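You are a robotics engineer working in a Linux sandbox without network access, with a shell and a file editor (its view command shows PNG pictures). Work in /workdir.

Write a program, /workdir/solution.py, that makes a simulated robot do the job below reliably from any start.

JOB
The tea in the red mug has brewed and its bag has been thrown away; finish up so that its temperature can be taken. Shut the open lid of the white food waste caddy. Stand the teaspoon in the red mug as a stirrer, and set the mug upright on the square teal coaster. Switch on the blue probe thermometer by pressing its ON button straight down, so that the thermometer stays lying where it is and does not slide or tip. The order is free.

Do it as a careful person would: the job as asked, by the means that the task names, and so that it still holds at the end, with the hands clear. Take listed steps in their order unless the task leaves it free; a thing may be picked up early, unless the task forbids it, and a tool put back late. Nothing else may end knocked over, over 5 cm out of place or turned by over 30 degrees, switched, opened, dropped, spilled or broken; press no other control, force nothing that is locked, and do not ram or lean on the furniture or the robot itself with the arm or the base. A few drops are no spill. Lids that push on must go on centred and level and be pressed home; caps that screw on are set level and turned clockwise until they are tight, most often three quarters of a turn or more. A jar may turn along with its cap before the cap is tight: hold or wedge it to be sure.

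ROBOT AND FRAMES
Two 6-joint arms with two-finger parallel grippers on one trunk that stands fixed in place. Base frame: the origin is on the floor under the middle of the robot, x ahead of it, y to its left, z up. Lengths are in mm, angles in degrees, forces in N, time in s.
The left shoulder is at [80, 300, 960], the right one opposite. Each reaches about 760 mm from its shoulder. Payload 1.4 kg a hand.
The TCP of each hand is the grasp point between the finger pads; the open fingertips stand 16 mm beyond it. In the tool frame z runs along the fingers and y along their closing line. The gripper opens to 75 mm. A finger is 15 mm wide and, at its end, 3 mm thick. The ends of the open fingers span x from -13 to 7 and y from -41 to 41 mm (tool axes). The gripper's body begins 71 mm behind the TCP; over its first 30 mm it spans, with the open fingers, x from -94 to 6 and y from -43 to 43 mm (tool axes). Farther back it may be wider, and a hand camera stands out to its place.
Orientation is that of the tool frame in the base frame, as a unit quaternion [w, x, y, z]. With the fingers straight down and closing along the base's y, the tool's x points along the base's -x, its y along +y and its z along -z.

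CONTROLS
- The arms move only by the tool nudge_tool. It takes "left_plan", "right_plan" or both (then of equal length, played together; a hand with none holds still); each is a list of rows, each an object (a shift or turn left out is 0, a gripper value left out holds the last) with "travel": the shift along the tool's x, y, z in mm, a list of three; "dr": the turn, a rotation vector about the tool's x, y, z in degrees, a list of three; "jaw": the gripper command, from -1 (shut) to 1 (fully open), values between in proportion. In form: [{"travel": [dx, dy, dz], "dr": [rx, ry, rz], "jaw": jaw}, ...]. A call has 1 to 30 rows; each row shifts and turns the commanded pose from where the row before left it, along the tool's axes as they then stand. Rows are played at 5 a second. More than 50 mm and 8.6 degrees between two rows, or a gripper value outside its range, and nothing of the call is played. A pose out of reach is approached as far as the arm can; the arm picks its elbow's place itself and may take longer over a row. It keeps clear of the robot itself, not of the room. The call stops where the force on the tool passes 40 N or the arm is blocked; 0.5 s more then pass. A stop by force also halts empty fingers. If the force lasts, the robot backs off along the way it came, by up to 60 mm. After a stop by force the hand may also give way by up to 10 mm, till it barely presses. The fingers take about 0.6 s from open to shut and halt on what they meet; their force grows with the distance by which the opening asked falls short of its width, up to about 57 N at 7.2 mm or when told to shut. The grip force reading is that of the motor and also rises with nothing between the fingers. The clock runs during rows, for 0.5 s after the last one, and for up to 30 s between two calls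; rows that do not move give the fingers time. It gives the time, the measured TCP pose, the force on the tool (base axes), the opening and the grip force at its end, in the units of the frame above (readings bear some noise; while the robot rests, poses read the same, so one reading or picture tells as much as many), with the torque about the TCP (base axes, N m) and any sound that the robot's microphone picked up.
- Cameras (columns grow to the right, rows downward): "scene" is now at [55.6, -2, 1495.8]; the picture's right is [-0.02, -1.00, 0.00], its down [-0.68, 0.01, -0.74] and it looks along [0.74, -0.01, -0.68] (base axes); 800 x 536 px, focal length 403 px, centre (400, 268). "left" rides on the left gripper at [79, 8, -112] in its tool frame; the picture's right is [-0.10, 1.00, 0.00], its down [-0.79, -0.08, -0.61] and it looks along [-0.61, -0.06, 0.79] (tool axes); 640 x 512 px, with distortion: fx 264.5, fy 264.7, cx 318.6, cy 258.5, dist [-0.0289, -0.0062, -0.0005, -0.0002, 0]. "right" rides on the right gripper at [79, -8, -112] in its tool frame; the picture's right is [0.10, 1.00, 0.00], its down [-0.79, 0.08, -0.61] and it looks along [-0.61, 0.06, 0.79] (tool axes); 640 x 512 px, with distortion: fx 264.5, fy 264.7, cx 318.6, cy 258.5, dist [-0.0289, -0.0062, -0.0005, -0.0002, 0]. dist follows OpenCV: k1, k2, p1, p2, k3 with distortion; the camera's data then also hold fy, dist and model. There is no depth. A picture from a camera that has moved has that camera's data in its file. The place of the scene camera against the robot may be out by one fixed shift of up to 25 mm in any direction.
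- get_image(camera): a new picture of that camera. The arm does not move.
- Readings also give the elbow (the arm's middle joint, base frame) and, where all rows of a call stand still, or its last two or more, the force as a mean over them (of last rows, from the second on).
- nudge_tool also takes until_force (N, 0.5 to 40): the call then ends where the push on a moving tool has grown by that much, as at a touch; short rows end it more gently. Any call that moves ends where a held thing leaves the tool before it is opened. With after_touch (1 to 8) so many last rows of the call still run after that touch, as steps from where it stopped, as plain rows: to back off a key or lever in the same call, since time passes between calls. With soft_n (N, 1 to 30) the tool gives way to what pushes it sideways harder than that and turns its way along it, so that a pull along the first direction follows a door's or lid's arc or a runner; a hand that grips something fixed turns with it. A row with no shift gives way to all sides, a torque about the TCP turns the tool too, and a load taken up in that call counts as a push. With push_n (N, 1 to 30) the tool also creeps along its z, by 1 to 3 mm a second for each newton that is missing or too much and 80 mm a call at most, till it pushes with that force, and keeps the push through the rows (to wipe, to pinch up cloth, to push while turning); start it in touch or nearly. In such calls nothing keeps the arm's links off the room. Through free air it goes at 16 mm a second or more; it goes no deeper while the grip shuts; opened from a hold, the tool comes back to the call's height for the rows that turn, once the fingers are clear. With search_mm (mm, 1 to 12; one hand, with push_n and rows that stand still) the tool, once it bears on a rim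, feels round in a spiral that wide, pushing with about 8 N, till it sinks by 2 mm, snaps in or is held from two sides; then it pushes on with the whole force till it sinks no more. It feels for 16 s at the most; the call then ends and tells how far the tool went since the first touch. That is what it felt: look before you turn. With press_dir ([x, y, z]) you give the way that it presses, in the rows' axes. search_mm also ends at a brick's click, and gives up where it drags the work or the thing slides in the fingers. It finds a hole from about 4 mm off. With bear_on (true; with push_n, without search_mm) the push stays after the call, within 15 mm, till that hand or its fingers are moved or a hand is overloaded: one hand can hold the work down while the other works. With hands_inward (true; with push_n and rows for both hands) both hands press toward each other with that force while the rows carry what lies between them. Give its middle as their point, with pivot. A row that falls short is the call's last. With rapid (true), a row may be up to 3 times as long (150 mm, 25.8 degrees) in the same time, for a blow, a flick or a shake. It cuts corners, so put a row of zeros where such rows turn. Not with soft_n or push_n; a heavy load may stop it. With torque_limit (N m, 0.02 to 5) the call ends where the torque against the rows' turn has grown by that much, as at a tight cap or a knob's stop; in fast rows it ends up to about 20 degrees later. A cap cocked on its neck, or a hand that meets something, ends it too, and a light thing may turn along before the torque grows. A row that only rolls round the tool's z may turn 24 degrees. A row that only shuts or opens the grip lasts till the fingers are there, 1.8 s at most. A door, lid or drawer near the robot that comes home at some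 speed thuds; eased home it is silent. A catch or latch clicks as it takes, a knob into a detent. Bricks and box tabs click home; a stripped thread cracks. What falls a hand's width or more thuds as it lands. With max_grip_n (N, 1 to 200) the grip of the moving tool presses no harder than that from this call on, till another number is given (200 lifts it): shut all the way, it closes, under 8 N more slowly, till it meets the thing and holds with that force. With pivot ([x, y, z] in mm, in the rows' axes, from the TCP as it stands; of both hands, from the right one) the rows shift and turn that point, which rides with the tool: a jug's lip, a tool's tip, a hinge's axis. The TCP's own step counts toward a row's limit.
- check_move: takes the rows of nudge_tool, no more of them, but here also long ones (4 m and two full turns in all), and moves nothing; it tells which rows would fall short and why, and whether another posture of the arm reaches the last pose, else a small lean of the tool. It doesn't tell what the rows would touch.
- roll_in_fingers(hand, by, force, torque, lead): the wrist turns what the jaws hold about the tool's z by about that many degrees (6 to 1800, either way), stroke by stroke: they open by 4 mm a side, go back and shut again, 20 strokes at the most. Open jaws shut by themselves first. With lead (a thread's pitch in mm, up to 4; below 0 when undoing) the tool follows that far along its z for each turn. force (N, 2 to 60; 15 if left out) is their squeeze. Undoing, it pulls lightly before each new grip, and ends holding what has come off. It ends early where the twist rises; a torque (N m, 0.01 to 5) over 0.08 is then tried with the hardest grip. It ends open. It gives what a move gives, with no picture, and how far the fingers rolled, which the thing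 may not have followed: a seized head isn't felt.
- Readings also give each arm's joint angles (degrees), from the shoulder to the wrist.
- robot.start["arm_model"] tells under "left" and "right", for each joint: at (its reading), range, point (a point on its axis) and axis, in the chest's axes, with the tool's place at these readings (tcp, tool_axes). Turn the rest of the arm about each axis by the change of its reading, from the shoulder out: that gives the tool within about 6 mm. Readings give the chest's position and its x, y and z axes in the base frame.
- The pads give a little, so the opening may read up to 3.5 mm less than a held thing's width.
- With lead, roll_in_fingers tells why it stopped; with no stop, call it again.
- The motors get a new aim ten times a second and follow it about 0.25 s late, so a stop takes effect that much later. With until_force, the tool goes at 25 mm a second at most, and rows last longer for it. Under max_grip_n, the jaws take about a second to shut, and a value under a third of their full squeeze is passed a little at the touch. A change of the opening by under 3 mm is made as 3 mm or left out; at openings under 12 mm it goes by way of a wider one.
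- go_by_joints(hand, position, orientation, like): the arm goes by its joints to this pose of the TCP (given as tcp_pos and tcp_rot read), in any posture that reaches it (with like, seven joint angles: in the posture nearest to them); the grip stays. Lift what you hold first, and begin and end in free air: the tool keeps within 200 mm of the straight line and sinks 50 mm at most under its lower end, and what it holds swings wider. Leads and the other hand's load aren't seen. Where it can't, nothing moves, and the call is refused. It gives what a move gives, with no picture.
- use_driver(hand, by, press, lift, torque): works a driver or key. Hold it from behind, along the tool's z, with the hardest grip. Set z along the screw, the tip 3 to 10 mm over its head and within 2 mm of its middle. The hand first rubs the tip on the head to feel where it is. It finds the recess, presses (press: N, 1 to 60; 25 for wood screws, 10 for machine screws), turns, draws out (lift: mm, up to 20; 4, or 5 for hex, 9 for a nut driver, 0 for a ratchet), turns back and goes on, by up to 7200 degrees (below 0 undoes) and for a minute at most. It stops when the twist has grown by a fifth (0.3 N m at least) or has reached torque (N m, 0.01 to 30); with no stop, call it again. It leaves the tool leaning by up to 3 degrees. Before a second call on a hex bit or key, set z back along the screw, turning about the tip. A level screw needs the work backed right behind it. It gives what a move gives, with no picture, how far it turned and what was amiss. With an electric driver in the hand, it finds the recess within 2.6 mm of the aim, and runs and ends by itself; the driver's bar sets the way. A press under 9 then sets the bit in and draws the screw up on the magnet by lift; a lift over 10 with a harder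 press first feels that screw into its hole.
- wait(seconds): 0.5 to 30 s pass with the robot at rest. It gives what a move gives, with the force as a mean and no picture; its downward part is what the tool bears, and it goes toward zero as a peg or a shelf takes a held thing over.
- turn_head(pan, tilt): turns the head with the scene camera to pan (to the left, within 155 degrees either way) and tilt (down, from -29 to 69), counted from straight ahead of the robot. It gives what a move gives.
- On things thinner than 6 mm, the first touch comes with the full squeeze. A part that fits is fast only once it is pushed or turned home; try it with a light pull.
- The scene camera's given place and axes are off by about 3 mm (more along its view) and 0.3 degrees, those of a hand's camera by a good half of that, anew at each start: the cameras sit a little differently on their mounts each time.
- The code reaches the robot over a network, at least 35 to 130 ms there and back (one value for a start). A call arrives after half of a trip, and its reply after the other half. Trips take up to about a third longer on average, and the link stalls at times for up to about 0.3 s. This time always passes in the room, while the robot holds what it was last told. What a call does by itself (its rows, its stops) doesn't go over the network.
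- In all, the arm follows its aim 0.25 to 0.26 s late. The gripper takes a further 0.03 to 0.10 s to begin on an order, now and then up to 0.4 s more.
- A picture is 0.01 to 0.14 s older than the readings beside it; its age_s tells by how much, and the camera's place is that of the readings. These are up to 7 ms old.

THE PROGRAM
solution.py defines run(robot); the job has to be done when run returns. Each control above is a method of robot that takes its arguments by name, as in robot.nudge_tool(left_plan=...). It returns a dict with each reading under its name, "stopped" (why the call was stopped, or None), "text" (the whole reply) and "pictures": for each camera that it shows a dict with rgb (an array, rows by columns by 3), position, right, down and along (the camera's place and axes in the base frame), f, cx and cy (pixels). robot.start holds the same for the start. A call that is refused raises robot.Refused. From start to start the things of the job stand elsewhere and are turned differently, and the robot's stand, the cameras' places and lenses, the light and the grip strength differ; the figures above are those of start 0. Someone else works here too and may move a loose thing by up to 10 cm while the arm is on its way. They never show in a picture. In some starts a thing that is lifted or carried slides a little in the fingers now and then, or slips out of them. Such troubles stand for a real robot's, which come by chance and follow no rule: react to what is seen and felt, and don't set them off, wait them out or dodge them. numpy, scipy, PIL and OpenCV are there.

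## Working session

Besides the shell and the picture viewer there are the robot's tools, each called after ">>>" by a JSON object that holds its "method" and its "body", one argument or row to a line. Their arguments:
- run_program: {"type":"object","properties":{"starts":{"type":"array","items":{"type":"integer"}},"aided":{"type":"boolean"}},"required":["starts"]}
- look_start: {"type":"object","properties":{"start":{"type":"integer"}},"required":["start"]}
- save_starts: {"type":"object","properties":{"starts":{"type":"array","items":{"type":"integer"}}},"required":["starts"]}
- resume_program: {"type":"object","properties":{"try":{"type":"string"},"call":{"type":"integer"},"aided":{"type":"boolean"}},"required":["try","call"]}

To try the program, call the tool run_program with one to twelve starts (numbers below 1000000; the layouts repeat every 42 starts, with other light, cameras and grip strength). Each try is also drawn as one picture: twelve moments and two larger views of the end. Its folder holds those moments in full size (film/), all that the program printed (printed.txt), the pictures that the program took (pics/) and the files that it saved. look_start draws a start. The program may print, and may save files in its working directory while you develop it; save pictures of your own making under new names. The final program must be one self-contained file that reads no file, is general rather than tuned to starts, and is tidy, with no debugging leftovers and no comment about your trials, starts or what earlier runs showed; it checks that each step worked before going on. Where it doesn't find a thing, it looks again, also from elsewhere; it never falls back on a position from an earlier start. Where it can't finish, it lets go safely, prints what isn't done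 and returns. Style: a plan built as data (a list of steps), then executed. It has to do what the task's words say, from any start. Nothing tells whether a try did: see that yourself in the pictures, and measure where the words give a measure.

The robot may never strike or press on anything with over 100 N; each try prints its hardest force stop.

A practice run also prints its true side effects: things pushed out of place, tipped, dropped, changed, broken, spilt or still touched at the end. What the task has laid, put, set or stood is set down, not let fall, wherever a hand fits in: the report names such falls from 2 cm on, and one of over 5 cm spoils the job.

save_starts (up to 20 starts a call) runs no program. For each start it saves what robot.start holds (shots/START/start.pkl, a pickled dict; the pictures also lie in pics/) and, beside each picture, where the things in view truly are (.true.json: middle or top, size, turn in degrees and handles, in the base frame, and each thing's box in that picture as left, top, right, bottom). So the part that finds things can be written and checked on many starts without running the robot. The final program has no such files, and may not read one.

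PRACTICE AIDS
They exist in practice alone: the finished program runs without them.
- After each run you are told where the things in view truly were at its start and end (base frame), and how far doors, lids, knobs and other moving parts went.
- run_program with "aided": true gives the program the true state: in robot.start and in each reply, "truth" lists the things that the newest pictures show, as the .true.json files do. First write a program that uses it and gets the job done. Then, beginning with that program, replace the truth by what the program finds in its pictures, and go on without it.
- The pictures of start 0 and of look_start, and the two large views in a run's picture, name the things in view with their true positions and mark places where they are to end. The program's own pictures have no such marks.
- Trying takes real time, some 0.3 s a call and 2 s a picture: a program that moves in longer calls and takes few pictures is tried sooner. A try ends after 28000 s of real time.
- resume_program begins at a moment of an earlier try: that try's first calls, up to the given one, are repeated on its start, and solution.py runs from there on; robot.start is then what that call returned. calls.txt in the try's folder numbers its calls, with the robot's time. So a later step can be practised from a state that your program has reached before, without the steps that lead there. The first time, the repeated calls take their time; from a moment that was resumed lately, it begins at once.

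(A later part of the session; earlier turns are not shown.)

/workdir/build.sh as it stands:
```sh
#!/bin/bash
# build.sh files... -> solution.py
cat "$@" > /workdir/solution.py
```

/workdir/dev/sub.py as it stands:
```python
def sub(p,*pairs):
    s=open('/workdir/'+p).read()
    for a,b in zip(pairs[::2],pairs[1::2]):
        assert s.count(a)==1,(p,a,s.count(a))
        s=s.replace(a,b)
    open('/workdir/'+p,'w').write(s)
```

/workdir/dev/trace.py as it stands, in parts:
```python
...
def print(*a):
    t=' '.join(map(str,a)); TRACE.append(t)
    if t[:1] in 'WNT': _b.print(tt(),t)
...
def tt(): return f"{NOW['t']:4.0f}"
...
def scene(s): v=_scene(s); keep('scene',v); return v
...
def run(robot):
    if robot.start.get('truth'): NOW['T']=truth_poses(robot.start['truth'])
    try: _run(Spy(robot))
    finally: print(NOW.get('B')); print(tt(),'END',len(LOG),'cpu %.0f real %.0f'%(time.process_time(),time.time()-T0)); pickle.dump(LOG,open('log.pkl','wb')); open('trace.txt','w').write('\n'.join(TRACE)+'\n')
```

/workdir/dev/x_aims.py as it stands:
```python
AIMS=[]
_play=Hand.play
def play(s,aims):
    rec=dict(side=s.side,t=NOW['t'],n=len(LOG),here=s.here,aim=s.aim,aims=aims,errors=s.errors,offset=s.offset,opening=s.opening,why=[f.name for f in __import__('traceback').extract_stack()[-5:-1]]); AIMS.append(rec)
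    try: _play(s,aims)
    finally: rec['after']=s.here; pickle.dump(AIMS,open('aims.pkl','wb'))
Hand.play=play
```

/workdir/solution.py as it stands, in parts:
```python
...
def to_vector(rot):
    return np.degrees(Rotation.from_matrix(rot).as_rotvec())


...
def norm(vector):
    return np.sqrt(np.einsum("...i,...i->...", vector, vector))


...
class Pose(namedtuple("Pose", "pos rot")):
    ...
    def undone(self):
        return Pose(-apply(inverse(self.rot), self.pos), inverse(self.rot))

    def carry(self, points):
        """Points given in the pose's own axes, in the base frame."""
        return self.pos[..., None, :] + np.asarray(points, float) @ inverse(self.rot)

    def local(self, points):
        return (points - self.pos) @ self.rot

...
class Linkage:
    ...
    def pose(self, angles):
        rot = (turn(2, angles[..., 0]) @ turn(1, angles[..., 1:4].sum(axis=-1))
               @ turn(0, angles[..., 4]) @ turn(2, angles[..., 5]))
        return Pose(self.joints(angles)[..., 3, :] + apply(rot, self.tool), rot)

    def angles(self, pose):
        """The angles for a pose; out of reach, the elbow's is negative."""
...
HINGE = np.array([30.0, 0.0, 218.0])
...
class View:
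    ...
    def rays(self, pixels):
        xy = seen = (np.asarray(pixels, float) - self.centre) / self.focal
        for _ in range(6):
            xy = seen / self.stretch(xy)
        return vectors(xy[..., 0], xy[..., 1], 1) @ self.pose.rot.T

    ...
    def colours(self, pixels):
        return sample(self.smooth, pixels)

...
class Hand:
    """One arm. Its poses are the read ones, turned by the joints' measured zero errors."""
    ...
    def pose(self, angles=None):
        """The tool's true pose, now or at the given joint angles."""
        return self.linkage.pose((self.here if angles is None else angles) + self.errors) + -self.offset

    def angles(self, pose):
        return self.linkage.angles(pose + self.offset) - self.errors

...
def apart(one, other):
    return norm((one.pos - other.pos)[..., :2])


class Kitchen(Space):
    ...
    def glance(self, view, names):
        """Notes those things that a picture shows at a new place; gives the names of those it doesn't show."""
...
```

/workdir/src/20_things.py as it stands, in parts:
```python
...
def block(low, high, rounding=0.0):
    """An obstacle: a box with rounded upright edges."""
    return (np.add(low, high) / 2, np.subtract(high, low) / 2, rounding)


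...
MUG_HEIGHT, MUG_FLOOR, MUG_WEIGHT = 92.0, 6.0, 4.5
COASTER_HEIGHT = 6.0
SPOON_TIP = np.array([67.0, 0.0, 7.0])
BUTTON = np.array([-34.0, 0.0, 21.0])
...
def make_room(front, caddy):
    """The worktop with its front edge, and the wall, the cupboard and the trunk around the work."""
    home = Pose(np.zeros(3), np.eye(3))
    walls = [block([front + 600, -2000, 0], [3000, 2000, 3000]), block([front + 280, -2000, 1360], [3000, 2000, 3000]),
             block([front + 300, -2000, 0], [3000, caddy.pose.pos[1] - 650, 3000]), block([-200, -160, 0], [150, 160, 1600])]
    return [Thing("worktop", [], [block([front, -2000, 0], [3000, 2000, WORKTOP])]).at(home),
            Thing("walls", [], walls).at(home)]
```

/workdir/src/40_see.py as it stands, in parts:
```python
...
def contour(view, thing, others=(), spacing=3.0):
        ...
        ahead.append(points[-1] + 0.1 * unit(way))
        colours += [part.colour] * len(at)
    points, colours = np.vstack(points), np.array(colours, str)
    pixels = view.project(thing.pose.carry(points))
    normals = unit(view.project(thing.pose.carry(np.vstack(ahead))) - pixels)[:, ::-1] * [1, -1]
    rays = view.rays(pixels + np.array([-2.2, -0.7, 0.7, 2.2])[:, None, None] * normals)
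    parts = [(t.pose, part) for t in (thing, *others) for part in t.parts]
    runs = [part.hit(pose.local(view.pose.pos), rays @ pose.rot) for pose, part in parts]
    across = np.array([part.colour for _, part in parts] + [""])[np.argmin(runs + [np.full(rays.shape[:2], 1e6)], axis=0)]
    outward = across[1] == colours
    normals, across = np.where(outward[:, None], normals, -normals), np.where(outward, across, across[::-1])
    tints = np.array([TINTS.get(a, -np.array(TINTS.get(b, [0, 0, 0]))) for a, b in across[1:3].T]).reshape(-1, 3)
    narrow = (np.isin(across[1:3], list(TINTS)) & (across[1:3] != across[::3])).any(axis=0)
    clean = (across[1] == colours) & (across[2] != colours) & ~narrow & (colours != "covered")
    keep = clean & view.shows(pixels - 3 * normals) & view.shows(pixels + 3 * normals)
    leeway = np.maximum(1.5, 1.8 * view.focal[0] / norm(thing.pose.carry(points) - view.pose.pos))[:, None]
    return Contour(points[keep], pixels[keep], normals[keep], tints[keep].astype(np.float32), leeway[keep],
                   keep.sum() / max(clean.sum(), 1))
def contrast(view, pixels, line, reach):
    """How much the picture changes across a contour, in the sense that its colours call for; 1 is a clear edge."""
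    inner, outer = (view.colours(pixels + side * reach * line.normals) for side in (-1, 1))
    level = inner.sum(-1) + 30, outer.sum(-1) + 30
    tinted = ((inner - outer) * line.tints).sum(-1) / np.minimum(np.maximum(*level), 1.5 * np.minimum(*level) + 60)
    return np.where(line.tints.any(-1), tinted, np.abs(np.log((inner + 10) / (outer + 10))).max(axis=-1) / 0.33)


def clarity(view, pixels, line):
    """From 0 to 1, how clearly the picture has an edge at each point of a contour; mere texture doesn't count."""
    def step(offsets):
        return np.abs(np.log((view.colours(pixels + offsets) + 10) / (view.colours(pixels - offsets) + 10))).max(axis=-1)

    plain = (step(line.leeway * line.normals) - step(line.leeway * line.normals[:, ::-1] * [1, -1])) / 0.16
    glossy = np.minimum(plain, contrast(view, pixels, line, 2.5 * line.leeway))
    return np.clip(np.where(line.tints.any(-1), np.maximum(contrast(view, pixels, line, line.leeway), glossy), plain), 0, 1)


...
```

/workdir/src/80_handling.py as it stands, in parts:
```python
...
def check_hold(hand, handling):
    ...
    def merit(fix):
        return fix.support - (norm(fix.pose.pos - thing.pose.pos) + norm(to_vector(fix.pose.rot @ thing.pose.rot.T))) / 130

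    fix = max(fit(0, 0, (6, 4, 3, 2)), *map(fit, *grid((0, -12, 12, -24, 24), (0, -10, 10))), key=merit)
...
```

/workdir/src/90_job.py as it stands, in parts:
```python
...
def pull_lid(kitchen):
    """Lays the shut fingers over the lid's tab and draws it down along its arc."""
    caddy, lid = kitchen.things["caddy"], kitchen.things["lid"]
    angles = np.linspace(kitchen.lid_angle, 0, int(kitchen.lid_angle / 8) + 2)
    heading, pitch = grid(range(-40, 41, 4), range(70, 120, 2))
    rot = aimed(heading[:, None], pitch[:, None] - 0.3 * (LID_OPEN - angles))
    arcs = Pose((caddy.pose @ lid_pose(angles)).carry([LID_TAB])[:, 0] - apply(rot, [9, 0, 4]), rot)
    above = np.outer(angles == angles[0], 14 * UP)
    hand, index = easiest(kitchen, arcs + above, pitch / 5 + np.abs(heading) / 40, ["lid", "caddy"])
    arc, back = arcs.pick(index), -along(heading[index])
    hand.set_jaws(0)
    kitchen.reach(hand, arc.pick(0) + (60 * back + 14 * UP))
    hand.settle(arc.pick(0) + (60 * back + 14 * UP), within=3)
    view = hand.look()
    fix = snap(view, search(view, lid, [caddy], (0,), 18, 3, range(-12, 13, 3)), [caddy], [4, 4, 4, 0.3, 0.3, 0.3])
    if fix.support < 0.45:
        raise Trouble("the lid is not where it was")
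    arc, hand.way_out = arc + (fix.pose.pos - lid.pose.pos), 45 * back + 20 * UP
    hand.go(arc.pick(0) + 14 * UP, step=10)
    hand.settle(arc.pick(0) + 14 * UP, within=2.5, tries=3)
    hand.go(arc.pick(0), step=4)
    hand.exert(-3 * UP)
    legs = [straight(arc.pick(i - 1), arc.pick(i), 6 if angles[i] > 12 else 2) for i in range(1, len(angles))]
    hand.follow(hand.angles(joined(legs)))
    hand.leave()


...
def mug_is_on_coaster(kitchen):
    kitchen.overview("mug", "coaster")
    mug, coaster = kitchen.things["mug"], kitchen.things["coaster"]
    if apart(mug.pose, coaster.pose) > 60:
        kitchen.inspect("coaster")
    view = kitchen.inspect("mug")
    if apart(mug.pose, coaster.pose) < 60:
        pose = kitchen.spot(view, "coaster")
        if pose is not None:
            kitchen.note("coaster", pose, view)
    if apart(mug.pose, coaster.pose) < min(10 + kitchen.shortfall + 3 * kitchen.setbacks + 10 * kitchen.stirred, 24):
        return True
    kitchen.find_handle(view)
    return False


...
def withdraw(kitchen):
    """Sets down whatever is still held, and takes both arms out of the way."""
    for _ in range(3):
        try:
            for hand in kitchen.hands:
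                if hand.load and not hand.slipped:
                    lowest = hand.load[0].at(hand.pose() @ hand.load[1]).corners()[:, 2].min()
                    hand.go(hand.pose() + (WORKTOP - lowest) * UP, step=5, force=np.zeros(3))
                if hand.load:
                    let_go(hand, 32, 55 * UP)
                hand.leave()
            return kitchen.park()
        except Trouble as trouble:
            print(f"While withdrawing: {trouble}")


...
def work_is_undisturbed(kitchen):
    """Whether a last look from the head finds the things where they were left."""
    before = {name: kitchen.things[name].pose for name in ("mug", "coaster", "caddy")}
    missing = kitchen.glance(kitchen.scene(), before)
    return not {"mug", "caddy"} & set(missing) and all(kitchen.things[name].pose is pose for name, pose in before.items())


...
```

```bash
cd /workdir && grep -c thud runs/0[23]*/trace.txt | tr '\n' ' '; echo; grep -l "lid" dev/e*.py dev/x*.py; cat > dev/x_lid.py <<'E'
_fo=Hand.follow
def follow(s,path,force=None,trim=False):
    if _s._getframe(1).f_code.co_name!='pull_lid': return _fo(s,path,force,trim)
    K=NOW['K']; c=K.things['caddy'].pose
    for i in range(0,len(path),3):
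        _fo(s,path[i:i+3],force,True)
        p=c.local(s.pose().carry([[9,0,4]])[0])-HINGE
        _b.print(tt(),i,'finger %.0f r %.0f'%(np.degrees(np.arctan2(p[2],-p[0]))-5.3,norm(p)),'lid',NOW['T'].get('lid'),repr(s.heard))
    raise SystemExit
Hand.follow=follow
E
./build.sh src/*.py dev/common.py dev/trace.py dev/x_lid.py; sed -i 's/^    try: _run(Spy(robot))$/    try: _run(Spy(robot))\n    except SystemExit: pass/' solution.py; tail -30 solution.py | head -12
```

```text
runs/021_start47/trace.txt:1 runs/029_start29/trace.txt:1 runs/029_start44/trace.txt:0 runs/029_start47/trace.txt:0 runs/029_start61/trace.txt:1 runs/029_start64/trace.txt:1 runs/030_start45/trace.txt:1 runs/030_start48/trace.txt:1 runs/030_start51/trace.txt:1 runs/030_start53/trace.txt:0 runs/030_start54/trace.txt:1 runs/030_start55/trace.txt:1 runs/030_start56/trace.txt:1 runs/030_start57/trace.txt:1 runs/030_start58/trace.txt:1 runs/030_start85/trace.txt:1 runs/030_start92/trace.txt:0 runs/030_start94/trace.txt:0 
dev/e6.py
dev/x_handle.py
dev/x_path.py
    if NOW.get('spot') is not None: print(tt(),'   at',s.force[2],s.pose().pos-NOW['spot'],NOW.get('B',{}).get('now'),err('thermometer',NOW['K'].things['thermometer'].pose))
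    _ex(s,force,rows)
    if force.any(): NOW['F']=force[2]
Hand.exert=exert
_sa=stirrer_support
def stirrer_support(*a):
    r=_sa(*a); print(tt(),f"  #{len(LOG)-1} stirrer {r:.2f}"); return r
_cl=covered_lining
def covered_lining(*a):
    r=_cl(*a); print(tt(),f"  #{len(LOG)-1} stirrer lining {r:.0f}"); return r
_fh=Kitchen.find_handle
def find_handle(s,v):
```

>>> {"method": "run_program", "body": {
  "starts": [57,55],
  "aided": true
}}

```text
start 57: the program ran to its end; ended at 93 s after 47 calls; force stops 0; side effects: caddy lid is still touched; picture: runs/031_start57/film.png
truly, at the start (base frame, mm): caddy lid middle [708.0, 200.0, 1155.0], turned to 75.0 degrees (shut 0.0, open 75.0); probe thermometer button middle [439.0, -106.0, 918.0], slid to -0.0 (shut 0.0, open 3.0); teaspoon middle [473.0, 30.0, 905.0], turned 92.0 degrees; mug middle [608.0, 47.0, 946.0], turned -173.0 degrees; coaster middle [576.0, -181.0, 903.0], turned 135.0 degrees; probe thermometer middle [419.0, -195.0, 908.0], turned -102.0 degrees; cleaning cloth middle [521.0, 515.0, 906.0], its own corners [[493.0, 642.0, 904.0], [458.0, 406.0, 904.0], [461.0, 405.0, 906.0], [495.0, 639.0, 906.0]], 56% lying open; food waste caddy middle [660.0, 200.0, 1008.0], turned -90.0 degrees; dishwasher door middle [430.0, 450.0, 520.0], turned to -0.0 degrees (shut 0.0, open 88.0); end cupboard door middle [409.0, -137.0, 511.0], turned to 0.0 degrees (shut 0.0, open 105.0)
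truly, at the end (base frame, mm): caddy lid middle [659.0, 200.0, 1145.0], turned to -0.0 degrees (shut 0.0, open 75.0); probe thermometer button middle [439.0, -106.0, 918.0], slid to -0.0 (shut 0.0, open 3.0); teaspoon middle [473.0, 30.0, 905.0], turned 92.0 degrees; mug middle [608.0, 47.0, 946.0], turned -173.0 degrees; coaster middle [576.0, -181.0, 903.0], turned 135.0 degrees; probe thermometer middle [419.0, -195.0, 908.0], turned -102.0 degrees; food waste caddy middle [660.0, 200.0, 1008.0], turned -90.0 degrees; cleaning cloth middle [521.0, 515.0, 906.0], its own corners [[493.0, 642.0, 904.0], [458.0, 406.0, 904.0], [461.0, 405.0, 906.0], [495.0, 639.0, 906.0]], 56% lying open
truly, parts that move: caddy lid turns from 0 (shut) to 75 (open) degrees: 75 at the start, -0 to 75 on the way, -0 at the end; probe thermometer button slides from 0 (shut) to 3 (open) mm: -0 at the start, -0 to -0 on the way, -0 at the end; dishwasher door turns from 0 (shut) to 88 (open) degrees: -0 at the start, -0 to -0 on the way, -0 at the end; end cupboard door turns from 0 (shut) to 105 (open) degrees: 0 at the start, 0 to 0 on the way, 0 at the end
  75 0 finger 68 r 114 lid 67.2 ''
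  77 3 finger 58 r 113 lid 57.6 ''
  78 6 finger 51 r 112 lid 50.4 ''
  80 9 finger 40 r 112 lid 39.9 ''
  81 12 finger 33 r 113 lid 33.4 ''
  82 15 finger 28 r 119 lid 29.8 ''
  84 18 finger 21 r 119 lid 22.3 ''
  85 21 finger 14 r 120 lid 15.1 ''
  86 24 finger 10 r 121 lid 11.3 ''
  88 27 finger 7 r 121 lid 8.4 ''
  89 30 finger 4 r 120 lid 4.4 ''
  91 33 finger 2 r 121 lid 2.6 ''
  92 36 finger -1 r 120 lid -0.0 'thud'
  93 39 finger -0 r 119 lid -0.0 'thud'

start 55: the program ran to its end; ended at 108 s after 47 calls; force stops 0; side effects: caddy lid is still touched; picture: runs/031_start55/film.png
truly, at the start (base frame, mm): caddy lid middle [708.0, 150.0, 1155.0], turned to 75.0 degrees (shut 0.0, open 75.0); probe thermometer button middle [453.0, -252.0, 918.0], slid to -0.0 (shut 0.0, open 3.0); teaspoon middle [457.0, 74.0, 905.0], turned -90.0 degrees; mug middle [558.0, -50.0, 946.0], turned 105.0 degrees; coaster middle [578.0, -246.0, 903.0], turned -26.0 degrees; probe thermometer middle [431.0, -341.0, 908.0], turned -104.0 degrees; cleaning cloth middle [521.0, 465.0, 906.0], its own corners [[493.0, 592.0, 904.0], [458.0, 356.0, 904.0], [461.0, 355.0, 906.0], [495.0, 589.0, 906.0]], 56% lying open; dishwasher door middle [430.0, 400.0, 520.0], turned to -0.0 degrees (shut 0.0, open 88.0); food waste caddy middle [660.0, 150.0, 1008.0], turned -90.0 degrees; end cupboard door middle [409.0, -187.0, 511.0], turned to 0.0 degrees (shut 0.0, open 105.0)
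truly, at the end (base frame, mm): caddy lid middle [663.0, 150.0, 1148.0], turned to 5.9 degrees (shut 0.0, open 75.0); probe thermometer button middle [453.0, -252.0, 918.0], slid to -0.0 (shut 0.0, open 3.0); teaspoon middle [457.0, 74.0, 905.0], turned -90.0 degrees; mug middle [558.0, -50.0, 946.0], turned 105.0 degrees; coaster middle [578.0, -246.0, 903.0], turned -26.0 degrees; probe thermometer middle [431.0, -341.0, 908.0], turned -104.0 degrees; food waste caddy middle [660.0, 150.0, 1008.0], turned -90.0 degrees; cleaning cloth middle [521.0, 465.0, 906.0], its own corners [[493.0, 592.0, 904.0], [458.0, 356.0, 904.0], [461.0, 355.0, 906.0], [495.0, 589.0, 906.0]], 56% lying open
truly, parts that move: caddy lid turns from 0 (shut) to 75 (open) degrees: 75 at the start, 5.9 to 75 on the way, 5.9 at the end; probe thermometer button slides from 0 (shut) to 3 (open) mm: -0 at the start, -0 to -0 on the way, -0 at the end; dishwasher door turns from 0 (shut) to 88 (open) degrees: -0 at the start, -0 to -0 on the way, -0 at the end; end cupboard door turns from 0 (shut) to 105 (open) degrees: 0 at the start, 0 to 0 on the way, 0 at the end
  91 0 finger 63 r 117 lid 66.8 ''
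  92 3 finger 54 r 118 lid 57.8 ''
  94 6 finger 46 r 118 lid 49.9 ''
  95 9 finger 37 r 119 lid 40.1 ''
  96 12 finger 29 r 119 lid 31.9 ''
  98 15 finger 23 r 122 lid 26.0 ''
  99 18 finger 17 r 128 lid 20.2 ''
 100 21 finger 11 r 130 lid 13.1 ''
 102 24 finger 8 r 131 lid 10.1 ''
 103 27 finger 4 r 132 lid 6.0 ''
 104 30 finger 3 r 133 lid 6.0 ''
 106 33 finger -1 r 132 lid 6.0 ''
 107 36 finger -5 r 133 lid 5.9 ''
 108 39 finger -5 r 132 lid 5.9 ''
```

```bash
cd /workdir && cat > /tmp/e.py <<'E'
exec(open('/workdir/dev/sub.py').read())
sub('src/20_things.py','''    walls = [block([front + 600, -2000, 0], [3000, 2000, 3000]), block([front + 280, -2000, 1360], [3000, 2000, 3000]),
             block([front + 300, -2000, 0], [3000, caddy.pose.pos[1] - 650, 3000]), block([-200, -160, 0], [150, 160, 1600])]
''','''    walls = [block([front + 600, -2000, 0], [3000, 2000, 3000]),
             block([front + 300, -2000, 0], [3000, caddy.pose.pos[1] - 650, 3000]),
             block([front + 280, -2000, 1360], [3000, 2000, 3000]),
             block([-200, -160, 0], [150, 160, 1600])]
''')
sub('src/40_see.py','''    across = np.array([part.colour for _, part in parts] + [""])[np.argmin(runs + [np.full(rays.shape[:2], 1e6)], axis=0)]
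''','''    nearest = np.argmin(runs + [np.full(rays.shape[:2], 1e6)], axis=0)
    across = np.array([part.colour for _, part in parts] + [""])[nearest]
''','''        return np.abs(np.log((view.colours(pixels + offsets) + 10) / (view.colours(pixels - offsets) + 10))).max(axis=-1)
''','''        ratio = (view.colours(pixels + offsets) + 10) / (view.colours(pixels - offsets) + 10)
        return np.abs(np.log(ratio)).max(axis=-1)
''','''    return np.clip(np.where(line.tints.any(-1), np.maximum(contrast(view, pixels, line, line.leeway), glossy), plain), 0, 1)
''','''    tinted = np.maximum(contrast(view, pixels, line, line.leeway), glossy)
    return np.clip(np.where(line.tints.any(-1), tinted, plain), 0, 1)
''')
sub('src/80_handling.py','''        return fix.support - (norm(fix.pose.pos - thing.pose.pos) + norm(to_vector(fix.pose.rot @ thing.pose.rot.T))) / 130
''','''        slide = thing.pose.undone() @ fix.pose
        return fix.support - (norm(slide.pos) + norm(to_vector(slide.rot))) / 130
''')
sub('src/90_job.py','''    """Whether a last look from the head finds the things where they were left."""
    before = {name: kitchen.things[name].pose for name in ("mug", "coaster", "caddy")}
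    missing = kitchen.glance(kitchen.scene(), before)
    return not {"mug", "caddy"} & set(missing) and all(kitchen.things[name].pose is pose for name, pose in before.items())
''','''    """Whether a last look from the head finds the things where they were left, and the mug on its coaster."""
    before = {name: kitchen.things[name].pose for name in ("mug", "coaster", "caddy")}
    missing = kitchen.glance(kitchen.scene(), before)
    moved = [name for name, pose in before.items() if kitchen.things[name].pose is not pose]
    return not moved and set(missing) <= {"coaster"} and apart(before["mug"], before["coaster"]) < OFF_COASTER
''','10 * kitchen.stirred, 24):','10 * kitchen.stirred, OFF_COASTER):',
'6 if angles[i] > 12 else 2)','6 if angles[i] > 12 else 1.2)',
'''        except Trouble as trouble:
            print(f"While trying to''','''        except (Trouble, kitchen.robot.Refused) as trouble:
            print(f"While trying to''')
sub('src/20_things.py','COASTER_HEIGHT = 6.0\n','COASTER_HEIGHT, OFF_COASTER = 6.0, 24.0\n')
E
python /tmp/e.py; awk 'length>120{print FILENAME":"FNR": "length}' src/*.py; ./build.sh src/*.py dev/common.py dev/trace.py dev/x_aims.py; python -c "exec(open('/workdir/solution.py').read())"; grep -h "glance" runs/0[123]*/trace.txt | awk '{ if ($11>30) print $4}' | sort | uniq -c
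```

```text
src/90_job.py:150: 126
      2 mug
      7 spoon
```

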